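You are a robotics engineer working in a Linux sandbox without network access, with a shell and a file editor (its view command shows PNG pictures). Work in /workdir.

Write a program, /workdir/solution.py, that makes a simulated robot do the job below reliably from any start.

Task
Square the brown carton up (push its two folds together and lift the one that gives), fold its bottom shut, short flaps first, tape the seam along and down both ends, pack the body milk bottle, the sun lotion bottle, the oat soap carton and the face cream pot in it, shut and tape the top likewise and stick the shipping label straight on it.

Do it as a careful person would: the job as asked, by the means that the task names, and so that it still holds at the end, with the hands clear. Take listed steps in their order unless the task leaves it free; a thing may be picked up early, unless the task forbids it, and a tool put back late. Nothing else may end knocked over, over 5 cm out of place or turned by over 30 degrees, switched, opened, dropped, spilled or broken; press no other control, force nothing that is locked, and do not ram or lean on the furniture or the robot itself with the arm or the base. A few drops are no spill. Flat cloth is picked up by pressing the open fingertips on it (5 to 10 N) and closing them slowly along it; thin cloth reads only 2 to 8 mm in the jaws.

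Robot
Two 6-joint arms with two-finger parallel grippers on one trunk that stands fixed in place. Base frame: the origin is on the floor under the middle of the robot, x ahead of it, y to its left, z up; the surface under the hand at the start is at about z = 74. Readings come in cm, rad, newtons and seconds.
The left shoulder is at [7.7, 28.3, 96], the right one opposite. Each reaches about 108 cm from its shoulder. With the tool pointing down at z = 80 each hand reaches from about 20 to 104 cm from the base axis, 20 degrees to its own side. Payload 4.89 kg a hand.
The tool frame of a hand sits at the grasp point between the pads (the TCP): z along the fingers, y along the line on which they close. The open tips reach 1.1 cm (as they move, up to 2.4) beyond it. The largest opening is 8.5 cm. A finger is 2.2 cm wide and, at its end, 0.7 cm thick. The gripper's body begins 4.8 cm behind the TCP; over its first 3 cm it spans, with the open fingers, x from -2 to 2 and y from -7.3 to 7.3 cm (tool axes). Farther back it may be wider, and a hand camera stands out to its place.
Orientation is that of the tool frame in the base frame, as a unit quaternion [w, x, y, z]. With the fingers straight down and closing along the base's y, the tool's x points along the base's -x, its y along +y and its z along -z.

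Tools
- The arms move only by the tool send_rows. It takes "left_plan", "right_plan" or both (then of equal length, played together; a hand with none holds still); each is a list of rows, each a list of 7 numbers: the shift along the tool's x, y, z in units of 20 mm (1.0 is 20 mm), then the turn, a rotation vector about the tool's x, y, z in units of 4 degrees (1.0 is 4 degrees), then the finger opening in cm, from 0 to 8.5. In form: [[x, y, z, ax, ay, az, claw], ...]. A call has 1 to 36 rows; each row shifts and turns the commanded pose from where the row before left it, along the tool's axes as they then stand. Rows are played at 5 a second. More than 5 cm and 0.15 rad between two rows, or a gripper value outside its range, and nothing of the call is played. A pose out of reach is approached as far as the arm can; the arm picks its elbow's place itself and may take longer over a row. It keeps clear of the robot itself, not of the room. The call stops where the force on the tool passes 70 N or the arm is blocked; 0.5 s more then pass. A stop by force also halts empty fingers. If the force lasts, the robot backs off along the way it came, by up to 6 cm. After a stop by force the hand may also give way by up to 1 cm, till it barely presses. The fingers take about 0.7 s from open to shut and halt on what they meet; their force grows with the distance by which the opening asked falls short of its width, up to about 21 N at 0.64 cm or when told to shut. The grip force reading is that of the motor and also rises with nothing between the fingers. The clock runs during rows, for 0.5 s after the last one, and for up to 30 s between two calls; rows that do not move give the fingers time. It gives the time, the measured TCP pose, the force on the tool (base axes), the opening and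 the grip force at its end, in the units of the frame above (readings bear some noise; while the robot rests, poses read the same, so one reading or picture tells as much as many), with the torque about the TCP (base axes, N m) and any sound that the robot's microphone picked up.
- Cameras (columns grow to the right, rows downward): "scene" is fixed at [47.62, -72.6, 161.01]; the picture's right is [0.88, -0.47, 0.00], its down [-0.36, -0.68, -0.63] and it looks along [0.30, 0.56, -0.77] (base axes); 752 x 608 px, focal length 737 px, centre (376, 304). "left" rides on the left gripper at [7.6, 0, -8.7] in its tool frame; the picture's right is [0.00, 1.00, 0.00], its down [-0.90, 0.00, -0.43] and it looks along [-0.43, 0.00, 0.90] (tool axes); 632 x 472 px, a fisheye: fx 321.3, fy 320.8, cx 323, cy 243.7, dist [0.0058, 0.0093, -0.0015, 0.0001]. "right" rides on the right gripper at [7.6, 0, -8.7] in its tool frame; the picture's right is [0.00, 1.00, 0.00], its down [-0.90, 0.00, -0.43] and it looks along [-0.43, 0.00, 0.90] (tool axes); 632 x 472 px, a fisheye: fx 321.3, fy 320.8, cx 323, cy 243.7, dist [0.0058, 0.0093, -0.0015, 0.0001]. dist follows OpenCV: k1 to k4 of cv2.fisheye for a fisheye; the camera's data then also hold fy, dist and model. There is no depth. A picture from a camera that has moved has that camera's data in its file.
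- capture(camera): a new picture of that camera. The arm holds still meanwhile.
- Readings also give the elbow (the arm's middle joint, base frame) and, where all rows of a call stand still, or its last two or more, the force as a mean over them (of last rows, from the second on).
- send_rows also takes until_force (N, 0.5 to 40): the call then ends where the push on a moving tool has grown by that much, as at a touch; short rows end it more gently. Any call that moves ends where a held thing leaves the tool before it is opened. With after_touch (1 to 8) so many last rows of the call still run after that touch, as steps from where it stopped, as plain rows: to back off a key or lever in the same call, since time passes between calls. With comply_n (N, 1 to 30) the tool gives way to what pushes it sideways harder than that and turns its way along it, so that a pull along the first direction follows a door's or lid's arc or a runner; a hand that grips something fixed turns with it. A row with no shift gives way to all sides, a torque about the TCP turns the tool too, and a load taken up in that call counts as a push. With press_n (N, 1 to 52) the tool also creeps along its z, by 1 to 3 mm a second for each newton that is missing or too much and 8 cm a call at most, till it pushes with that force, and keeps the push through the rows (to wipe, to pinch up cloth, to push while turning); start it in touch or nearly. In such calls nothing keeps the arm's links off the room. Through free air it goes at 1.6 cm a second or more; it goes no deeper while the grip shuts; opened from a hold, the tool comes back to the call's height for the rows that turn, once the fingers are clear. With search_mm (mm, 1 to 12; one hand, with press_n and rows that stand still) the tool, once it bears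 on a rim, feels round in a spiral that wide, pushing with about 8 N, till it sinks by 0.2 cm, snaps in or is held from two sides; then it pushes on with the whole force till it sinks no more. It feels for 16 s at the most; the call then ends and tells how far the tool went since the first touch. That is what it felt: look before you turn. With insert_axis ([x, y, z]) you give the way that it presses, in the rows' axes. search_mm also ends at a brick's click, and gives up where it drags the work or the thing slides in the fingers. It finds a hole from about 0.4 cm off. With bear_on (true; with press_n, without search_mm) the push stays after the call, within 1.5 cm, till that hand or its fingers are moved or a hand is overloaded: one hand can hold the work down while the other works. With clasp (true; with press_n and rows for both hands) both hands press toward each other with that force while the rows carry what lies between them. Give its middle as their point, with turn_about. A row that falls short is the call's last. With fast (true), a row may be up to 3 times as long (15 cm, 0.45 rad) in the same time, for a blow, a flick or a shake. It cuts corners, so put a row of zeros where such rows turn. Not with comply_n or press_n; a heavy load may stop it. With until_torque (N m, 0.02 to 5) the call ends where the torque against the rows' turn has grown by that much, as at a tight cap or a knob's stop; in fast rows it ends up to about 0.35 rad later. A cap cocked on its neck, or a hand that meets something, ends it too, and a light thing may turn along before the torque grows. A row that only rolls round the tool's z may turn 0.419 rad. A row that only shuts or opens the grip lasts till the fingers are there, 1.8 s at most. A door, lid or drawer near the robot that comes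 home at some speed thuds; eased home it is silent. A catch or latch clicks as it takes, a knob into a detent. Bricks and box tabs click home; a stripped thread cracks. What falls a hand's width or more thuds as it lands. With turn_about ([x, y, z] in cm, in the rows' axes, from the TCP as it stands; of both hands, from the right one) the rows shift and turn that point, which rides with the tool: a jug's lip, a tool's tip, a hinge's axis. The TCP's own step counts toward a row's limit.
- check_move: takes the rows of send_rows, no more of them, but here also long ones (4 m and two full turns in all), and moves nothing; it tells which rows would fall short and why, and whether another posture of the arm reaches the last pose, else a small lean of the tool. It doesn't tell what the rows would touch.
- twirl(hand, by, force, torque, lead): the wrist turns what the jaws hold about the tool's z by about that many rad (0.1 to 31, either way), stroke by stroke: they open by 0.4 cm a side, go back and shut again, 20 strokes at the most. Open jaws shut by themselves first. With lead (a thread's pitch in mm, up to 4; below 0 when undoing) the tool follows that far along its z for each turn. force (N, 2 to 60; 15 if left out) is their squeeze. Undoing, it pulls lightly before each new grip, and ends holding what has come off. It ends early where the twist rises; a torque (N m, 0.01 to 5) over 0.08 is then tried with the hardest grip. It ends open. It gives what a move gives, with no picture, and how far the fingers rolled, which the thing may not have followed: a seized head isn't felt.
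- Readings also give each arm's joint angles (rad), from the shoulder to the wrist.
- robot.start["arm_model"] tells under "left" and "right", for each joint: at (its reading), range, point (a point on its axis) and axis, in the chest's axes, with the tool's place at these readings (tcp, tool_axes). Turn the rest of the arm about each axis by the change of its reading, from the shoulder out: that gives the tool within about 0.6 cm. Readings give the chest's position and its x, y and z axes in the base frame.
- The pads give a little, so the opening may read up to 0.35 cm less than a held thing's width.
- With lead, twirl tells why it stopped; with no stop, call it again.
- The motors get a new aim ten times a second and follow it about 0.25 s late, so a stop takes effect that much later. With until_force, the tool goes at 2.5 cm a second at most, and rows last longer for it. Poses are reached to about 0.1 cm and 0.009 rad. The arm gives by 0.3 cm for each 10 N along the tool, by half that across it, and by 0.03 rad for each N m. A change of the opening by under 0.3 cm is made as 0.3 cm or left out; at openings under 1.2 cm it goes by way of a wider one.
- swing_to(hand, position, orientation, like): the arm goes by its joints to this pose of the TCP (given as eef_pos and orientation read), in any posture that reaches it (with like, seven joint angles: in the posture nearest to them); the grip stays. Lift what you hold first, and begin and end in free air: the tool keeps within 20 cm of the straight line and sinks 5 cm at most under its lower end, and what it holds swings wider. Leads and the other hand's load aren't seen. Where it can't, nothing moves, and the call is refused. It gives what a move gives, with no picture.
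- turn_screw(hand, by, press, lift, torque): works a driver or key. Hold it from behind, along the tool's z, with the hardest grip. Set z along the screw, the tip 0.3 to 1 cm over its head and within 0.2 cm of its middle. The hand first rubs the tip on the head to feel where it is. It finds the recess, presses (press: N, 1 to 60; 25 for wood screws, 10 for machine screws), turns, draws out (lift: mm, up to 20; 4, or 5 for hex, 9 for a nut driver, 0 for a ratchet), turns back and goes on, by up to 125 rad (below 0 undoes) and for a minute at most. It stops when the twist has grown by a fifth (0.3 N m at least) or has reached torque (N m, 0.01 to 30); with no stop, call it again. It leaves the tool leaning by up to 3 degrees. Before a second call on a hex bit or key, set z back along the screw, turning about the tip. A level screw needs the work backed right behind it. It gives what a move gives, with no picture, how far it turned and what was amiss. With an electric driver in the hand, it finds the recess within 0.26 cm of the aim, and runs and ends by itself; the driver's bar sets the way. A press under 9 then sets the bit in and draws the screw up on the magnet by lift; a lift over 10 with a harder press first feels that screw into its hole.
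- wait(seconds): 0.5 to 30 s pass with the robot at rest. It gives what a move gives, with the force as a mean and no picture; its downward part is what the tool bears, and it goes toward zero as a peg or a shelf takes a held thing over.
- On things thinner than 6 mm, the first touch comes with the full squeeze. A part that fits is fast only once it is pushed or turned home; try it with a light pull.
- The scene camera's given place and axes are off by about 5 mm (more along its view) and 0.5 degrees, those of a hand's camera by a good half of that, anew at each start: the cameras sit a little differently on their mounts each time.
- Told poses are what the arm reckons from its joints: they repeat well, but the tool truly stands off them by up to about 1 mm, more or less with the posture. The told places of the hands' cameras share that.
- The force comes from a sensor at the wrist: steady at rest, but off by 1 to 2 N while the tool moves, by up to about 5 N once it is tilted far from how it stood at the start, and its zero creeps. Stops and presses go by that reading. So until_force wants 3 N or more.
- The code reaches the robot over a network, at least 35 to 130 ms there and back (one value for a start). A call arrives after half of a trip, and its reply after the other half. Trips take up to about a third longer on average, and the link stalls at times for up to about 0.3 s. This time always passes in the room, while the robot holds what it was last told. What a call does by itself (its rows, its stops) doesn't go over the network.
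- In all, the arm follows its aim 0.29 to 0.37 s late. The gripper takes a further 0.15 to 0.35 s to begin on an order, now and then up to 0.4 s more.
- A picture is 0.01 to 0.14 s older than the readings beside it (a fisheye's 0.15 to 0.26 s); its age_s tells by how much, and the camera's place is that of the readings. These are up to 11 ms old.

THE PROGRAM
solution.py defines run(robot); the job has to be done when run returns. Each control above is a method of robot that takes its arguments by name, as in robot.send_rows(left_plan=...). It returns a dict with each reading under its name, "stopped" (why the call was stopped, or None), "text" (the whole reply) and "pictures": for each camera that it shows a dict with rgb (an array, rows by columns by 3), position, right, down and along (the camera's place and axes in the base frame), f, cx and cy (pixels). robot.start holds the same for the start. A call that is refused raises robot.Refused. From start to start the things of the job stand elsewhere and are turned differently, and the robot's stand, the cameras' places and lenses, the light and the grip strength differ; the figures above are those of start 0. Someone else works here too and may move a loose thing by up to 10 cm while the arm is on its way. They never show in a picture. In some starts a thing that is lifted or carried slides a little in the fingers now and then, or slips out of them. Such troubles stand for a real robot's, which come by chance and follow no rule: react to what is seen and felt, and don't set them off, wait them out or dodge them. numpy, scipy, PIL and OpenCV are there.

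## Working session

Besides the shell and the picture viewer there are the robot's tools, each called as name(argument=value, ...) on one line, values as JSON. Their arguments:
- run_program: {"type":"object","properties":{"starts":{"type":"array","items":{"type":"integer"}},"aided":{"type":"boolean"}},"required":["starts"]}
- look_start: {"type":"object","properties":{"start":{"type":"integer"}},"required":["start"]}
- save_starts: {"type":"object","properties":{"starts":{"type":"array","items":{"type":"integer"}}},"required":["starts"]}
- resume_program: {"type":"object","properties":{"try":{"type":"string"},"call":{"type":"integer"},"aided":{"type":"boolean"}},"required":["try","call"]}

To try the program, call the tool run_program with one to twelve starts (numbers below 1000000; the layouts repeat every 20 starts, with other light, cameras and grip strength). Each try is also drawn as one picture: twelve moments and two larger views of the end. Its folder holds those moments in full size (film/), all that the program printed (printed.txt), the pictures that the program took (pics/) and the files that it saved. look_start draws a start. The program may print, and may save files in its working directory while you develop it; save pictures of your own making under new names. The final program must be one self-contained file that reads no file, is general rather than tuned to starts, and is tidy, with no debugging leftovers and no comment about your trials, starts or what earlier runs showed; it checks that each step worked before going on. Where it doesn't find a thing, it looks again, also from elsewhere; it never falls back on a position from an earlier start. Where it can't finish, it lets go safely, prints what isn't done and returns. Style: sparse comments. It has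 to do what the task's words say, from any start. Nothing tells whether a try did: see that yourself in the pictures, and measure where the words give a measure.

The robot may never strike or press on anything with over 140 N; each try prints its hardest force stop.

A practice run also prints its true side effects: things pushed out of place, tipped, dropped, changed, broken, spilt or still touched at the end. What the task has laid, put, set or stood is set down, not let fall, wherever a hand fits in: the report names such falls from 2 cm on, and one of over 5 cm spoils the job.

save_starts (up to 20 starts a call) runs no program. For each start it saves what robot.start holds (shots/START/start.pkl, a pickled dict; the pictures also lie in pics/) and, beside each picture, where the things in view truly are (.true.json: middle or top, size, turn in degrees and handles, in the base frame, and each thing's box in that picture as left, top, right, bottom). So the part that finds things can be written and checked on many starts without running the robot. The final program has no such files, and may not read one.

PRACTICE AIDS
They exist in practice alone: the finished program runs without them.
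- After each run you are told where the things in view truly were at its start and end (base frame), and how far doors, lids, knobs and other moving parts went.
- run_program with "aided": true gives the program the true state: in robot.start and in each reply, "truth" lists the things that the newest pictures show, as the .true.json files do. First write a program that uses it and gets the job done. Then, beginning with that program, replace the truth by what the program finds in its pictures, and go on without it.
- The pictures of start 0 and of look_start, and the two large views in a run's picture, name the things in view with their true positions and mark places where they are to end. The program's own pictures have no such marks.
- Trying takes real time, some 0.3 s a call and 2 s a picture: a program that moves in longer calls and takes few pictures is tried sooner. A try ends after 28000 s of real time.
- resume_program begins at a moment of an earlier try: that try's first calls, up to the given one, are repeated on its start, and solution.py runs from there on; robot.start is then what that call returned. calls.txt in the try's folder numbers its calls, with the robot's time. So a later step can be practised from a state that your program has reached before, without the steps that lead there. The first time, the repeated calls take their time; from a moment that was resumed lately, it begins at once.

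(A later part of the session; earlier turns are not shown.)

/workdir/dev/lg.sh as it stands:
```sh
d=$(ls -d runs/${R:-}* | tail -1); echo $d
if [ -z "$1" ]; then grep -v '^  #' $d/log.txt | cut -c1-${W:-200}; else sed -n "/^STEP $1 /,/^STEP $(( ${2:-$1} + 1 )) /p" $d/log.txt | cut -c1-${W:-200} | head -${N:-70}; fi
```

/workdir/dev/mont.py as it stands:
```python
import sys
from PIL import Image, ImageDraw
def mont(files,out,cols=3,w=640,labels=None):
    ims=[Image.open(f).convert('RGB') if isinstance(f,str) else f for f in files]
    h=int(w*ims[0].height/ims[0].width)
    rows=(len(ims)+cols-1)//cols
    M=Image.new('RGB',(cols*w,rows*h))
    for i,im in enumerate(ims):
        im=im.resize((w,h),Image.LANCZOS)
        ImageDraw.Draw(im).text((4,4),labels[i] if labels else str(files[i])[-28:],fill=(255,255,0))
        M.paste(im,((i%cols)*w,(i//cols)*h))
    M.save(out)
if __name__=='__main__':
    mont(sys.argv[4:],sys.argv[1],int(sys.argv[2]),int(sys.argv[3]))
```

```bash
cd /workdir; grep MOUNT runs/052_start216/log.txt; grep "^SEE" runs/052_start216/log.txt | cut -c1-150 | head -12; R=052_start216 W=170 N=90 dev/lg.sh 6 | cut -c1-170 | sed 's/C(.*//' ; python3 dev/mont.py view/m.png 3 632 runs/049_start219/pics/430_left.png runs/049_start219/pics/453_left.png runs/049_start219/pics/422_right.png
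```

```text
MOUNT (0.24 0.38 1.18)
MOUNT (-0.01 0.14 0.21)
SEE #8 search:105 flat carton: (66.2 7.0 -12.3) share 0.96 true None  (0.1s)
SEE #8 search:105 tray: (54.2 38.1 -91.3) share 0.93 true None  (0.2s)
SEE #8 search:105 tape gun: (70.7 -24.9 -21.1) share 0.84 true (70.6 -25.0 -22.0) err(0.06 0.19 0.87) (0.4s)
SEE #8 search:105 label: (56.6 -47.3 -30.7) share 0.76 true (56.8 -47.2 -30.0) err(-0.10 -0.18 -0.71) (0.3s)
SEE #12 search:105 flat carton: (66.1 7.0 -12.3) share 0.96 true None  (0.1s)
SEE #12 search:105 tray: (54.3 38.1 -91.6) share 0.92 true None  (0.2s)
SEE #12 search:105 tape gun: (70.8 -24.9 -21.0) share 0.84 true (70.6 -25.0 -22.0) err(0.10 0.17 0.96) (0.2s)
SEE #21 search:105 flat carton: (64.1 0.7 -57.6) share 0.94 true None  (0.2s)
SEE #21 search:105 tray: (54.2 38.1 -91.6) share 0.92 true None  (0.2s)
SEE #21 search:105 tape gun: (70.8 -24.8 -20.7) share 0.84 true (70.6 -25.0 -22.0) err(0.12 0.33 1.29) (0.3s)
SEE #29 search:105 flat carton: (66.1 2.8 -97.7) share 0.95 true None  (0.1s)
SEE #29 search:105 tray: (54.2 38.1 -91.3) share 0.93 true None  (0.2s)
runs/052_start216
STEP 6 tape the bottom: call 102, 251 s
  #103 256s find:116 r(65.1 -22.7 101.0) F(-0.4 0.0 0.3) g8.5 
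  #104 257s find:117 wait  
SEE #105 find:117 tape gun: (70.7 -24.9 -20.9) share 0.85 true (70.6 -25.0 -22.0) err(0.05 0.18 1.10) (0.1s)
  #106 261s tape:562 l(50.9 3.0 99.9) F(0.5 0.4 2.0) g8.5 
  #107 265s tape:563 l(50.8 3.0 93.7) F(1.7 -1.2 15.1) g7.2 
  #108 267s take_gun:397 r(60.7 -23.7 83.9) F(0.8 -0.7 -0.8) g8.5 
  #109 268s take_gun:398 wait l(50.8 3.0 93.7) F(1.4 -1.1 15.0) g7.2 
SEE #110 take_gun:398 tape gun: (70.9 -25.0 -20.9) share 0.89 true (70.6 -25.0 -22.0) err(0.29 0.15 1.13) (0.1s)
  #111 272s take_gun:402 r(60.8 -23.8 76.8) F(0.5 -0.6 -1.0) g5.0 
  #112 274s take_gun:404 r(60.8 -23.8 76.9) F(0.5 -0.6 -0.7) g2.2 
  #113 275s take_gun:404 wait l(50.8 3.0 93.7) F(1.4 -1.0 15.0) g7.2 
  #114 280s take_gun:405 r(60.8 -23.8 105.5) F(0.6 -0.6 -5.3) g2.2 
  #115 284s lay_tape:496 r(76.9 -6.4 121.1) F(1.8 1.4 -8.8) g2.2 
STOP #116 286s lay_tape:498 of 5 rows: stopped in row 5 (right hand): the held thing left the tool; the commanded pose is now the measured one heard thud
  #117 288s lay_tape:498 wait l(50.8 3.0 94.0) F(-1.2 0.3 8.6) g7.1 r(76.0 -6.1 114.2) F(2.2 1.2 -4.5) g0.0 
  #117 288s lay_tape:498 r(76.0 -6.1 114.2) F(2.2 1.2 -4.5) g0.0 
  #118 294s let_go:75 l(50.8 3.0 94.2) F(0.3 -0.4 7.5) g8.6 
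  #119 296s let_go:77 l(49.9 3.3 105.7) F(-0.5 -0.3 1.5) g8.5 
  #120 297s let_go:75 r(76.0 -6.1 114.2) F(2.2 1.2 -4.5) g1.5 
  #121 298s let_go:77 r(75.5 -7.6 115.4) F(2.3 1.9 -4.4) g1.5 
  #122 303s overview:94 l(68.1 21.9 117.6) F(-0.7 0.4 0.6) g8.5 r(68.0 -21.9 118.0) F(-0.8 0.3 0.0) g8.5 
  #123 304s overview:96 wait  
FALLEN #125 see_fallen_gun:409 (97.7 -19.1 77.6 110.1 18.9 -89.4)  (2.7s)
  #126 309s see_fallen_gun:414 r(76.0 -21.9 105.7) F(-0.1 0.0 0.0) g8.5 
  #127 310s see_fallen_gun:415 wait  
  #129 312s see_fallen_gun:414 r(76.1 -16.3 105.7) F(-0.3 -0.5 -0.2) g8.5 
  #130 313s see_fallen_gun:415 wait  
FALLEN #131 see_fallen_gun:416 (97.8 -19.1 77.8 108.8 17.5 -86.3) true handle (98.7 -22.3 77.2) yaw 112 tilt 90 z 78.9 err(0.4 -0.2 -0.3) (1.6s)
  #132 317s overview:94 l(58.0 38.0 118.0) F(-0.5 0.0 0.4) g8.5 r(57.9 -37.9 118.0) F(-0.2 0.3 0.3) g8.5 
  #133 318s overview:96 wait  
  #136 323s lay_gun_right:438 r(80.0 -30.1 106.0) F(-0.6 0.0 0.5) g5.8 
  #137 326s lay_gun_right:439 r(96.0 -24.8 88.6) F(-0.5 0.3 0.6) g5.8 
  #138 328s lay_gun_right:440 r(96.7 -24.8 85.2) F(-0.2 -0.7 0.5) g5.8 
FAILED #138 lay_gun_right:441: the end of the tape gun's handle isn't free
  #139 329s let_go:75 l(58.0 38.0 118.0) F(-0.1 0.5 1.0) g8.5 
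  #140 330s let_go:77 l(58.3 38.0 119.9) F(-0.9 0.6 0.8) g8.5 
  #141 332s let_go:75 r(96.7 -24.8 85.2) F(-0.3 -0.5 0.7) g7.3 
  #142 333s let_go:77 r(96.5 -24.5 87.2) F(-0.3 -0.3 0.0) g7.3 
  #143 334s overview:94 l(58.3 38.0 119.9) F(-1.0 0.5 0.2) g8.5 r(96.3 -24.5 88.4) F(-0.5 -0.2 0.2) g7.3 
  #144 335s overview:96 wait  
FALLEN #146 see_fallen_gun:409 (97.7 -19.5 78.6 113.0 25.8 -90.6) true handle (98.7 -22.3 77.2) yaw 112 tilt 90 z 78.9 err(0.2 -0.2 0.1) (4.4s)
  #147 341s see_fallen_gun:414 r(96.2 -24.6 89.7) F(-0.2 0.0 -0.1) g8.5 
  #148 342s see_fallen_gun:415 wait  
  #150 343s see_fallen_gun:414 r(96.1 -24.6 90.8) F(-0.3 -0.5 0.2) g8.5 
  #151 344s see_fallen_gun:415 wait  
FALLEN #152 see_fallen_gun:416 (97.6 -19.1 78.4 112.4 17.2 -92.8) true handle (98.7 -22.3 77.2) yaw 112 tilt 90 z 78.9 err(0.4 -0.2 0.3) (1.6s)
  #153 347s overview:94 l(58.3 38.0 119.9) F(-0.5 -0.2 0.4) g8.5 r(95.9 -24.6 92.0) F(-0.4 -0.5 -0.2) g8.5 
  #154 348s overview:96 wait  
  #157 349s lay_gun_right:438 r(95.8 -24.7 93.1) F(-0.5 -0.3 0.0) g8.5 
  #158 352s lay_gun_right:439 r(96.8 -24.4 86.8) F(-0.5 -0.6 0.5) g5.8 
  #159 354s lay_gun_right:440 r(97.3 -24.5 84.6) F(-0.8 0.0 0.3) g5.8 
FAILED #159 lay_gun_right:441: the end of the tape gun's handle isn't free
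  #160 355s let_go:75 l(58.3 38.0 120.0) F(-1.1 0.2 0.9) g8.5 
  #161 356s let_go:77 l(58.6 38.0 121.9) F(-1.1 0.7 -0.9) g8.5 
  #162 358s let_go:75 r(97.3 -24.5 84.5) F(-0.5 0.1 0.2) g7.3 
  #163 359s let_go:77 r(96.9 -24.2 87.4) F(-0.3 -0.2 0.2) g7.3 
  #164 360s overview:94 l(58.6 38.0 121.9) F(-0.3 0.8 -0.2) g8.5 r(96.7 -24.3 89.6) F(-0.1 -0.5 0.7) g7.3 
  #165 361s overview:96 wait  
FALLEN #167 see_fallen_gun:409 (97.5 -19.3 78.4 113.8 24.0 -92.6) true handle (98.7 -22.3 77.2) yaw 112 tilt 90 z 78.9 err(0.4 -0.1 -0.0) (3.5s)
  #168 366s see_fallen_gun:414 r(96.6 -24.3 90.8) F(-0.5 -0.3 -0.2) g8.5 
  #169 367s see_fallen_gun:415 wait  
  #171 368s see_fallen_gun:414 r(96.5 -24.3 92.1) F(-0.4 0.0 0.2) g8.5 
  #172 369s see_fallen_gun:415 wait  
FALLEN #173 see_fallen_gun:416 (97.5 -19.2 78.5 112.1 19.4 -94.0) true handle (98.7 -22.3 77.2) yaw 112 tilt 90 z 78.9 err(0.4 -0.0 0.3) (1.8s)
  #174 372s overview:94 l(58.6 38.0 121.9) F(-1.1 1.2 -0.2) g8.5 r(96.3 -24.4 92.9) F(-0.6 0.0 0.4) g8.5 
  #175 373s overview:96 wait  
  #178 374s lay_gun_right:438 r(96.1 -24.4 94.0) F(-0.4 0.1 -0.1) g8.5 
  #179 377s lay_gun_right:439 r(97.1 -24.5 86.0) F(-0.6 -0.2 0.6) g5.8 
  #180 379s lay_gun_right:440 r(97.6 -24.6 83.6) F(-0.5 0.2 0.2) g5.8 
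FAILED #180 lay_gun_right:441: the end of the tape gun's handle isn't free
  #181 380s let_go:75 l(58.6 38.0 121.9) F(-1.0 0.6 -0.3) g8.5 
  #182 381s let_go:77 l(58.8 38.1 123.9) F(-0.8 0.1 -0.4) g8.5 
  #183 383s let_go:75 r(97.6 -24.6 83.6) F(-0.4 0.1 0.3) g7.3 
  #184 384s let_go:77 r(97.2 -24.3 86.6) F(-0.6 -0.4 0.1) g7.3 
  #185 385s overview:94 l(58.8 38.1 123.9) F(-1.7 0.7 0.2) g8.5 r(96.9 -24.3 88.9) F(0.1 -0.2 0.2) g7.3 
  #186 386s overview:96 wait  
FALLEN #188 see_fallen_gun:409 (97.7 -19.3 78.2 113.5 24.3 -91.1) true handle (98.7 -22.3 77.2) yaw 112 tilt 90 z 78.9 err(0.4 -0.3 -0.3) (4.8s)
  #189 392s see_fallen_gun:414 r(96.8 -24.4 90.1) F(-0.7 0.1 0.1) g8.5 
  #190 394s see_fallen_gun:415 wait  
  #192 394s see_fallen_gun:414 r(96.6 -24.4 92.0) F(-0.2 0.0 0.1) g8.5 
  #193 396s see_fallen_gun:415 wait  
FALLEN #194 see_fallen_gun:416 (97.6 -18.8 77.4 111.9 18.1 -93.8) true handle (98.7 -22.3 77.2) yaw 112 tilt 90 z 78.9 err(0.8 -0.2 -0.7) (2.4s)
  #195 399s overview:94 l(58.8 38.1 123.9) F(-1.5 0.7 -0.8) g8.5 r(96.4 -24.4 93.0) F(-0.2 -0.1 0.5) g8.5 
  #196 400s overview:96 wait  
  #199 401s lay_gun_right:438 r(96.3 -24.5 94.1) F(-0.3 0.1 -0.2) g8.5 
  #200 404s lay_gun_right:439 r(97.0 -24.2 86.6) F(-0.2 0.2 0.3) g5.8 
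  #201 406s lay_gun_right:440 r(97.4 -24.2 84.2) F(-0.5 -0.2 0.5) g5.8 
FAILED #201 lay_gun_right:441: the end of the tape gun's handle isn't free
  #202 407s let_go:75 l(58.8 38.1 123.9) F(-0.3 0.9 0.4) g8.5 
```

View /workdir/runs/052_start216/film.png

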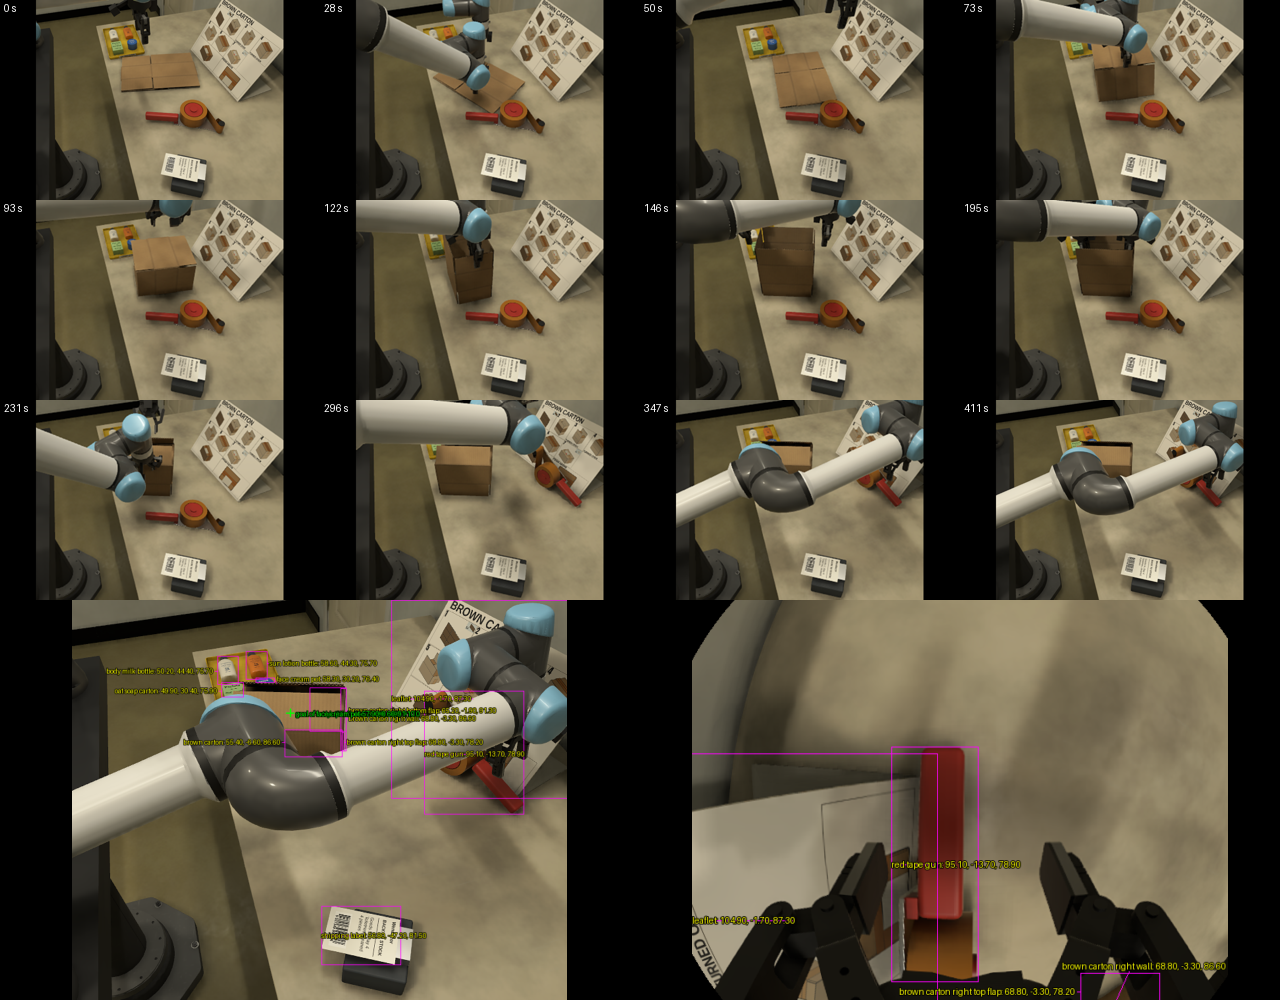

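```bash
cd /workdir; grep -E "^  #(137|138|142|143|147) " runs/052_start216/log.txt | sed 's/C(.*mid[^[]*//' | cut -c1-520; cat dev/kin.py | head -60; sed -n 1,60p dev/dry2.py
```

```text
  #137 326s lay_gun_right:439 r(96.0 -24.8 88.6) F(-0.5 0.3 0.6) g5.8 ['right hand out of reach, approached as f:row 10 (row 10: joint 3 at its end (1 is at the shoulder); short by 1.9 cm and 0.0 rad)']
  #138 328s lay_gun_right:440 r(96.7 -24.8 85.2) F(-0.2 -0.7 0.5) g5.8 ['right hand out of reach, approached as f:row 8 (row 8: joint 3 at its end (1 is at the shoulder); short by 0.6 cm and 0.0 rad)']
  #142 333s let_go:77 r(96.5 -24.5 87.2) F(-0.3 -0.3 0.0) g7.3 C(55.4 -6.6 86.6)-20/90 Bb53 Rb91 ['right hand out of reach, approached as f:row 2 (row 2: joint 3 at its end (1 is at the shoulder); short by 2.7 cm and 0.0 rad)']
  #143 334s overview:94 l(58.3 38.0 119.9) F(-1.0 0.5 0.2) g8.5 r(96.3 -24.5 88.4) F(-0.5 -0.2 0.2) g7.3 C(55.4 -6.6 86.6)-20/90 Bb53 Rb91 ['right hand out of reach, approached as f:row 1 (row 1: joint 3 at its end (1 is at the shoulder); short by 2.2 cm and 0.0 rad)']
  #147 341s see_fallen_gun:414 r(96.2 -24.6 89.7) F(-0.2 0.0 -0.1) g8.5 C(55.4 -6.6 86.6)-20/90 Bb53 Rb91 ['right hand out of reach, approached as f:row 1 (row 1: joint 3 at its end (1 is at the shoulder); short by 2.2 cm and 0.0 rad)']
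import pickle, math, numpy as np
from scipy.spatial.transform import Rotation as Rot
_S = pickle.load(open('/workdir/shots/0/start.pkl', 'rb'))
IDX = [0, 1, 3, 4, 5, 6]
def rod(a, t):
    K = np.array([[0, -a[2], a[1]], [a[2], 0, -a[0]], [-a[1], a[0], 0]])
    return np.eye(3) + math.sin(t) * K + (1 - math.cos(t)) * K @ K
class Arm:
    def __init__(s, h):
        m = _S['arm_model'][h]
        s.h = h
        s.q0 = np.array(m['at'])[IDX]; s.lim = np.array(m['range'])[IDX]
        s.P = np.array(m['point'])[IDX] + [0, 0, 96]; s.A = np.array(m['axis'])[IDX]
        s.A /= np.linalg.norm(s.A, axis=1)[:, None]
        s.p = np.array(m['tcp']) + [0, 0, 96]; s.R = Rot.from_matrix(np.array(m['tool_axes']).T).as_matrix()
    def fk(s, q):
        R = np.eye(3); t = np.zeros(3); P = []; A = []
        for i in range(6):
            P.append(R @ s.P[i] + t); A.append(R @ s.A[i])
            M = rod(s.A[i], q[i] - s.q0[i])
            t = t + R @ (s.P[i] - M @ s.P[i]); R = R @ M
        return R @ s.p + t, R @ s.R, np.array(P), np.array(A)
    def ik(s, q, p, R, it=12):
        q = q.copy()
        for _ in range(it):
            a, B, P, A = s.fk(q)
            e = np.r_[p - a, 20 * Rot.from_matrix(R @ B.T).as_rotvec()]
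            if np.abs(e).max() < 0.01: break
            J = np.vstack([np.cross(A, a - P).T, 20 * A.T])
            q += np.clip(J.T @ np.linalg.solve(J @ J.T + 0.3 * np.eye(6), e), -0.4, 0.4)
        return q, np.abs(e).max()
    def follow(s, q, p1, R1, n=None):
        p0, R0, _, _ = s.fk(q)
        w = Rot.from_matrix(R0.T @ R1).as_rotvec()
        n = n or max(1, int(max(np.linalg.norm(p1 - p0) / 5, np.linalg.norm(w) / 0.2)) + 1)
        out = []
        for k in range(1, n + 1):
            q, e = s.ik(q, p0 + (p1 - p0) * k / n, R0 @ Rot.from_rotvec(w * k / n).as_matrix())
            out.append((q, e))
        return out
    def spheres(s, q, gap=0.0):
        p, R, P, A = s.fk(q)
        S = []
        def cap(a, b, r, name):
            n = max(2, int(np.linalg.norm(b - a) / (0.7 * r)) + 1)
            for t in np.linspace(0, 1, n): S.append((*(a + (b - a) * t), r, name))
        inw = P[1] - P[0]; inw[2] = 0; inw /= np.linalg.norm(inw)
        cap(P[0] - [0, 0, 16], P[0] + [0, 0, 2], 6.2, 0); cap(P[0], P[1] + inw * 2, 6.2, 0)
        cap(P[1], P[2] + inw * 13.1, 5.5, 1); cap(P[2] + inw * 15, P[2], 6.0, 2)
        cap(P[2], P[3], 4.3, 3); cap(P[3] - inw * 2, P[4], 4.1, 4)
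        w3 = p - R[:, 2] * 24.2
        u = (w3 - P[4]) / np.linalg.norm(w3 - P[4])
        cap(P[4] - u * 2, w3, 4.1, 5)
        cap(w3 - R[:, 2] * 4, p - R[:, 2] * 12, 3.9, 6)
        T = lambda x, y, h: p + R @ np.array([x, y, -h])
        cap(T(-4.2, 0, 9.3), T(-4.2, 0, 11), 2.0, 7); cap(T(8.1, -0.7, 9.8), T(8.1, 0.7, 9.8), 2.0, 8); cap(T(4, 0, 12), T(7, 0, 10.5), 0.9, 8)
        cap(T(0, -1, 7), T(0, 1, 7), 2.3, 9)
        tl = np.interp(gap, [0, 2, 4, 6, 7.5, 8.5], [2.45, 2.42, 2.22, 1.87, 1.47, 1.12])
        for sg in (-1, 1):
            for x in (-0.6, 0.6): cap(T(x, sg * (gap / 2 + 0.4), 0.5 - tl), T(x, sg * (gap / 2 + 0.6), 3.8 - tl), 0.55, 10)
import sys, glob; sys.path.insert(0,'/workdir/dev')
from fake import Fake, ARM, IDX, box_dist, dist
import pickle
for f in sorted(glob.glob('/workdir/src/*.py')): exec(compile(open(f).read(),f,'exec'))
np.set_printoptions(precision=1, suppress=True, linewidth=200)
L=pickle.load(open('/workdir/dev/layouts.pkl','rb'))
LIM=dict(err=-0.2, lim=10, sing=12, self=2, stand=3, other=2, table=0.8, board=3, tray=0.0, gun=0.5, feeder=0.5, carton=0.3, flap=0.3)
def expect(c,m): pass
def table_edge(v): return W['edge']
def locate(views,name,*a,**k): return None if W.get(name) is None else W[name].copy()
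class Patch:
    def __init__(s,*a,**k): s.score=np.zeros((4,4))
def share_of(*a): return 1
def fit(patches,solids,starts,steps,doubt=None):
    who=sys._getframe(1)
    if who.f_code.co_name=='see_carton': return np.append(who.f_locals['self'].pose,who.f_locals['form']),1.0
    starts=[np.array(s,float) for s in starts]; v=np.mean(starts,0); return v,1.0
Arms.calibrate=lambda self:[None,None]; Arms.view=lambda self,h,r:None; Arms.check_hold=lambda self,h:None
def force(self,hand):
    who=sys._getframe(1).f_code.co_name; fr=sys._getframe(1)
    if who=='bear': l=fr.f_locals; return -7*(l['d']*l['way'][0]+Z*l['way'][1])
    if who=='<genexpr>' and fr.f_back.f_code.co_name=='tip': return vec(9,0,0)
    return np.zeros(3)
Arms.force=force
_slide=Job.slide
def slide(self,route): _slide(self,route); W['flat carton']=route[-1]
Job.slide=slide
GUN=np.array([(a,b,c,r,11) for a,b,c,r in [(0,0,-1.4,1.4),(0,0,1.4,1.4),(-3,0.5,0,2.4),(-28,3.45,0,1.6),(-25,3.45,0,1.6)]+[(-10.55+3*cosd(t),5.9+3*sind(t),0,2.7) for t in range(0,360,45)]])
class F(Fake):
    def check(s):
        job=s.job; s.extra={}; s.boxes={}
        B=lambda pose,c,half:(placed(c,pose),turn(Z,pose[2]),vec(*half))
        Rb=turn(Y,25); s.boxes['board']=(vec(W['edge']+45,0,74)+Rb@vec(0,0,22),Rb,vec(.3,32,22))
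        s.boxes['tray']=B(W['tray'],(0,0,.9),(14.5,9.5,.9)); s.boxes['tray.top']=B(W['tray'],(0,0,2),(12,7,2))
        s.boxes['feeder']=B(W['label'],(2.5,0,3.4),(5.5,5.5,3.4))
        if 'right' in job.arms.holding:
            E=GUN.copy(); E[:,:3]=(E[:,:3]-vec(-20.65,3.45,0))@gun_in_hand(5.5); s.extra['right']=E
        else:
            s.boxes['gun']=B(W['tape gun'],(0,0,2.9),(4.8,4.8,2.9)); s.boxes['gun.h']=B(W['tape gun'],(-12.5,-2.45,2.9),(6.3,1.1,1.6))
        st=s.stepname
        if any(k in st for k in ('fold the','tape the','spread','label','turn it')) : s.boxes['carton']=B(job.pose,(0,0,job.rim/2),(11.35,7.85,job.rim/2))
        if 'pack' in st:
            for sg in (1,-1):
                s.boxes['carton.l%d'%sg]=B(job.pose,(0,sg*7.68,5.15),(11.35,.18,5.15)); s.boxes['carton.s%d'%sg]=B(job.pose,(sg*11.18,0,8.6),(.18,7.5,8.6))
                Rf=turn(Z,job.pose[2])@turn(X,-sg*62); s.boxes['flap.%d'%sg]=(placed((0,sg*7.68,10.3),job.pose)+Rf@vec(0,0,3.8),Rf,vec(11,.18,3.8))
        Fake.check(s)
    def note(s,k,v):
        if 'gun' in v[1:] and k.startswith(('table','carton')) and v[0]>-1.9: return
        fr=sys._getframe(2)
        while fr and not(fr.f_code.co_filename.endswith('e_job.py')): fr=fr.f_back
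        Fake.note(s,k,(*v,'@%d'%fr.f_lineno) if fr else v)
def dry(s,rng=None):
    global W; W={k:(v.copy() if hasattr(v,'copy') else v) for k,v in L[s].items()}
    for n in GOODS:
        if W[n] is None: W[n]=W['tray'].copy()
    st=pickle.load(open('/workdir/shots/%d/start.pkl'%s,'rb'))
    f=F(W['edge'],{h:np.array(st[h+'_joint angles'])[IDX] for h in HANDS}); job=f.job=Job(f); out=[]
    for name,step in job.steps():
        f.stepname=name; step(); r=f.report(LIM)
        if r: out.append('  %s: %s'%(name,r))
```

View /workdir/view/m.png

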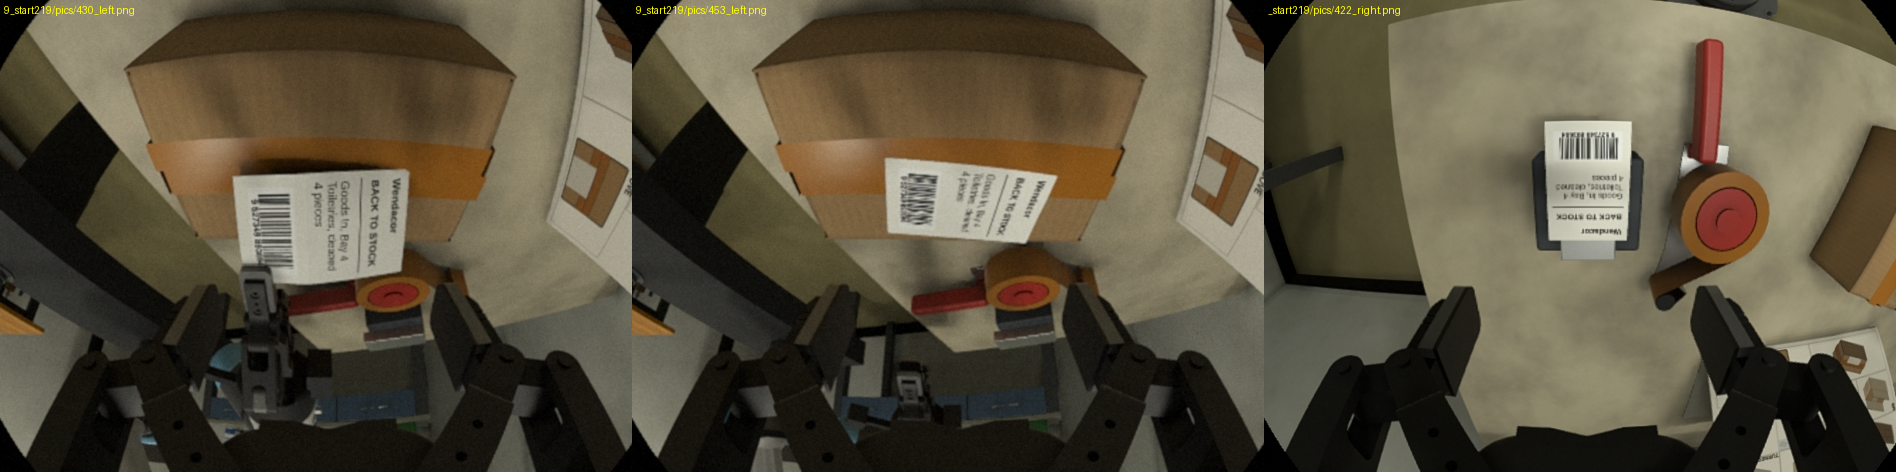

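```bash
cd /workdir; grep -c "out of reach" runs/0[345]*/log.txt | grep -v ":0"; grep -h "out of reach" runs/04*/log.txt runs/05[01]*/log.txt | sed 's/C(.*mid[^[]*//' | cut -c1-260 | head -20; grep -h -A0 "FIT.*\(lay_label\|press_label\|label:\)" runs/04[0-7]*/log.txt runs/05*/log.txt | cut -c1-100 | tail -50; cat dev/ends.py
```

```text
runs/043_start0/log.txt:13
runs/043_start3/log.txt:56
runs/043_start4/log.txt:68
runs/043_start6/log.txt:80
runs/044_start0/log.txt:25
runs/044_start15/log.txt:31
runs/044_start2/log.txt:12
runs/044_start4/log.txt:1
runs/045_start0/log.txt:27
runs/045_start18/log.txt:1
runs/045_start19/log.txt:12
runs/046_start19/log.txt:11
runs/047_start17/log.txt:29
runs/052_start216/log.txt:27
  #34 61s grasp_gun:388 r(77.8 -5.2 97.5) F(1.2 0.8 0.5) g5.5  ['right hand out of reach, approached as f:row 15 (row 15: the arm would meet the other arm; short by 0.4 cm and 0.07 rad)']
  #40 74s let_go:74 r(77.0 -2.7 94.5) F(0.9 1.0 0.3) g7.0  ['right hand out of reach, approached as f:row 5 (row 5: joint 3 at its end (1 is at the shoulder); short by 0.9 cm and 0.0 rad)']
  #41 75s overview:90 l(72.1 21.9 120.0) F(-0.4 0.1 -0.1) g8.5 r(76.8 -2.8 95.6) F(1.1 1.7 0.0) g7.0  ['right hand out of reach, approached as f:row 1 (row 1: joint 3 at its end (1 is at the shoulder); short by 2.3 cm and 0.0 rad)']
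  #45 81s see_fallen_gun:412 r(76.8 -2.9 96.2) F(1.2 1.7 0.2) g8.5  ['right hand out of reach, approached as f:row 1 (row 1: the arm would meet the other arm; short by 2.2 cm and 0.0 rad)']
  #48 83s see_fallen_gun:412 r(76.8 -2.9 96.2) F(1.1 1.6 0.2) g8.5  ['right hand out of reach, approached as f:row 1 (row 1: the arm would meet the other arm; short by 2.1 cm and 0.0 rad)']
  #51 86s grasp_gun:388 r(76.8 -2.9 96.2) F(1.3 1.5 0.2) g8.5  ['right hand out of reach, approached as f:row 1 (row 1: the arm would meet the other arm; short by 1.1 cm and 0.0 rad)']
  #57 99s let_go:74 r(77.1 -5.7 102.1) F(1.4 2.0 0.5) g7.0  ['right hand out of reach, approached as f:row 7 (row 7: joint 3 at its end (1 is at the shoulder); short by 1.0 cm and 0.0 rad)']
  #58 100s overview:90 l(72.1 21.9 122.0) F(-0.3 -0.1 0.4) g8.5 r(76.9 -5.8 103.0) F(1.1 1.7 0.3) g7.0  ['right hand out of reach, approached as f:row 1 (row 1: joint 3 at its end (1 is at the shoulder); short by 2.0 cm and 0.0 rad)']
  #62 108s see_fallen_gun:412 r(77.2 -5.1 102.8) F(1.3 1.3 0.1) g8.5  ['right hand out of reach, approached as f:row 3 (row 3: the arm would meet the other arm; short by 0.7 cm and 0.105 rad)']
  #73 128s let_go:74 r(77.0 -2.5 93.4) F(1.4 1.5 0.5) g7.0  ['right hand out of reach, approached as f:row 5 (row 5: joint 3 at its end (1 is at the shoulder); short by 1.8 cm and 0.0 rad)']
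  #74 129s overview:90 l(72.2 21.9 124.0) F(-0.6 0.2 0.3) g8.5 r(76.9 -2.6 94.6) F(1.4 1.2 0.0) g7.0  ['right hand out of reach, approached as f:row 1 (row 1: joint 3 at its end (1 is at the shoulder); short by 2.5 cm and 0.0 rad)']
  #78 134s see_fallen_gun:412 r(76.8 -2.7 95.8) F(1.4 1.7 0.1) g8.5  ['right hand out of reach, approached as f:row 1 (row 1: joint 3 at its end (1 is at the shoulder); short by 2.5 cm and 0.0 rad)']
  #81 136s see_fallen_gun:412 r(76.7 -2.8 97.0) F(1.6 1.6 0.5) g8.5  ['right hand out of reach, approached as f:row 1 (row 1: joint 3 at its end (1 is at the shoulder); short by 1.3 cm and 0.0 rad)']
  #32 55s see_fallen_gun:412 r(81.8 -11.5 109.4) F(0.3 0.3 -0.4) g8.5 ['right hand out of reach, approached as f:row 6 (row 6: joint 3 at its end (1 is at the shoulder); short by 2.8 cm and 0.0 rad)']
  #35 57s see_fallen_gun:412 r(83.1 -12.0 108.0) F(0.5 0.2 -0.4) g8.5 ['right hand out of reach, approached as f:row 2 (row 2: joint 3 at its end (1 is at the shoulder); short by 1.1 cm and 0.0 rad)']
  #38 65s grasp_gun:388 r(89.3 -8.6 101.8) F(0.6 0.4 -0.9) g5.5 ['right hand out of reach, approached as f:row 18 (row 18: joint 3 at its end (1 is at the shoulder); short by 0.6 cm and 0.105 rad)']
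  #50 80s grasp_gun:389 r(89.6 -8.0 90.2) F(0.6 0.8 -0.6) g5.5 ['right hand out of reach, approached as f:row 2 (row 2: joint 3 at its end (1 is at the shoulder); short by 0.5 cm and 0.017 rad)']
  #54 84s let_go:74 r(89.6 -8.4 91.1) F(1.2 0.0 -0.5) g7.0 ['right hand out of reach, approached as f:row 1 (row 1: joint 3 at its end (1 is at the shoulder); short by 1.0 cm and 0.0 rad)']
  #55 85s overview:90 l(72.3 22.1 120.0) F(0.1 0.1 -0.1) g8.5 r(89.5 -8.4 92.1) F(0.8 0.3 -0.3) g7.0 ['right hand out of reach, approached as f:row 1 (row 1: joint 3 at its end (1 is at the shoulder); short by 2.3 cm and 0.0 rad)']
  #59 93s see_fallen_gun:412 r(89.3 -8.5 93.2) F(0.6 0.5 -1.1) g8.5 ['right hand out of reach, approached as f:row 1 (row 1: joint 3 at its end (1 is at the shoulder); short by 2.1 cm and 0.0 rad)']
--
FIT #411 label:618 (60.44 -3.36 158.76) share 0.96 | C(58.8 -7.7 79.2)159/90 mid(61.25 -0.40 79.20) 
--
FIT #381 label:603 (-0.08 -0.08 -0.94) share 0.94 | C(58.2 -6.7 79.2)161/90 mid(60.40 0.65 79.20) Fb
--
FIT #404 label:618 (59.67 -2.22 161.02) share 0.99 | C(58.2 -6.7 79.2)161/90 mid(60.40 0.65 79.20) W
--
FIT #381 label:603 (0.30 -0.04 -0.86) share 0.92 | C(57.1 -6.9 79.2)160/90 mid(59.45 0.40 79.20) W88
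--
FIT #405 label:618 (58.59 -2.65 159.24) share 0.97 | C(57.1 -6.9 79.2)160/90 mid(59.45 0.40 79.20) W
--
FIT #379 label:603 (-0.05 0.04 -2.05) share 0.94 | C(58.9 -7.1 79.2)159/90 mid(61.40 0.15 79.20) W88
--
FIT #403 label:618 (60.78 -2.68 159.31) share 0.97 | C(58.9 -7.1 79.2)159/90 mid(61.40 0.15 79.20) W
--
FIT #406 label:603 (0.24 -0.09 -1.27) share 0.90 | C(57.2 -6.8 79.2)159/90 mid(59.65 0.50 79.20) Fb9
--
FIT #428 label:618 (58.91 -2.52 156.89) share 0.96 | C(57.3 -6.8 79.2)159/90 mid(59.70 0.45 79.20) W
--
FIT #380 label:603 (0.10 0.08 -1.14) share 0.91 | C(57.7 -7.4 79.2)160/90 mid(59.95 -0.05 79.20) W87
--
FIT #401 label:618 (59.02 -3.59 160.69) share 0.97 | C(57.8 -7.2 79.2)160/90 mid(60.10 0.15 79.20) W
--
FIT #378 label:603 (-0.11 0.06 -2.97) share 0.93 | C(57.6 -6.4 79.2)159/90 mid(60.00 0.90 79.20) W88
--
FIT #401 label:618 (59.09 -2.10 159.42) share 0.98 | C(57.6 -6.4 79.2)159/90 mid(60.00 0.90 79.20) W
--
FIT #384 label:603 (0.05 -0.12 -3.28) share 0.92 | C(57.7 -6.9 79.2)160/90 mid(60.00 0.40 79.20) W88
--
FIT #406 label:618 (59.38 -2.40 158.45) share 0.96 | C(57.7 -6.9 79.2)160/90 mid(60.00 0.40 79.20) W
--
FIT #377 label:603 (-0.10 0.20 -1.00) share 0.92 | C(57.3 -6.7 79.2)159/90 mid(59.75 0.60 79.20) W88
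--
FIT #400 label:618 (59.12 -2.24 158.66) share 0.96 | C(57.3 -6.7 79.2)159/90 mid(59.75 0.60 79.20) W
--
FIT #428 lay_label:721 (-0.18 0.44 0.08) share 0.93 | C(68.2 -7.3 79.2)159/90 mid(70.60 0.00 79.20) 
--
FIT #451 press_label:742 (70.04 -3.09 158.40) share 0.96 | C(68.3 -7.3 79.2)160/90 mid(70.65 0.05 79
--
FIT #383 lay_label:721 (0.21 0.16 -1.95) share 0.92 | C(57.2 -7.0 79.2)159/90 mid(59.70 0.30 79.20) 
--
FIT #405 press_label:742 (59.19 -2.70 158.18) share 0.96 | C(57.2 -7.0 79.2)159/90 mid(59.70 0.30 79
--
FIT #401 lay_label:722 (-0.10 0.29 -0.29) share 0.93 | C(68.3 -6.9 79.2)159/90 mid(70.70 0.40 79.20)
--
FIT #425 press_label:743 (70.02 -2.70 158.98) share 0.97 | C(68.4 -6.9 79.2)160/90 mid(70.75 0.40 79
--
FIT #386 lay_label:722 (0.22 0.25 -1.48) share 0.93 | C(57.3 -7.0 79.2)158/90 mid(59.95 0.20 79.20) 
--
FIT #409 press_label:743 (59.17 -3.49 158.94) share 0.98 | C(57.4 -7.0 79.2)158/90 mid(60.00 0.20 79
import sys,glob,json,os,re,numpy as np,cv2
run=sys.argv[1]
rows=[]
for d in sorted(glob.glob('runs/%s_start*'%run)):
    fs=sorted(glob.glob(d+'/pics/*_left.png'))
    info=[(f,json.load(open(f[:-4]+'.json'))) for f in fs]
    # last picture from inside (camera low, looking down over carton), label check picture
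    inside=[f for f,j in info if 100<j['position'][2]<106 and j['along'][2]<-0.85 and abs(j['position'][1]-info[-2][1]['position'][1])<14]
    ims=[]
    for f in ([inside[-1]] if inside else [fs[0]])+[fs[-2]]:
        im=cv2.imread(f)[20:400,90:560]; im=cv2.resize(im,None,fx=.68,fy=.68,interpolation=cv2.INTER_AREA)
        cv2.putText(im,d.split('start')[1]+' '+os.path.basename(f)[:3],(4,16),0,.55,(0,255,255),1); ims.append(im)
    rows.append(np.hstack(ims))
if len(rows)%2: rows.append(rows[0]*0)
cv2.imwrite('view/ends.png',np.vstack([np.hstack(rows[i:i+2]) for i in range(0,len(rows),2)]))
```

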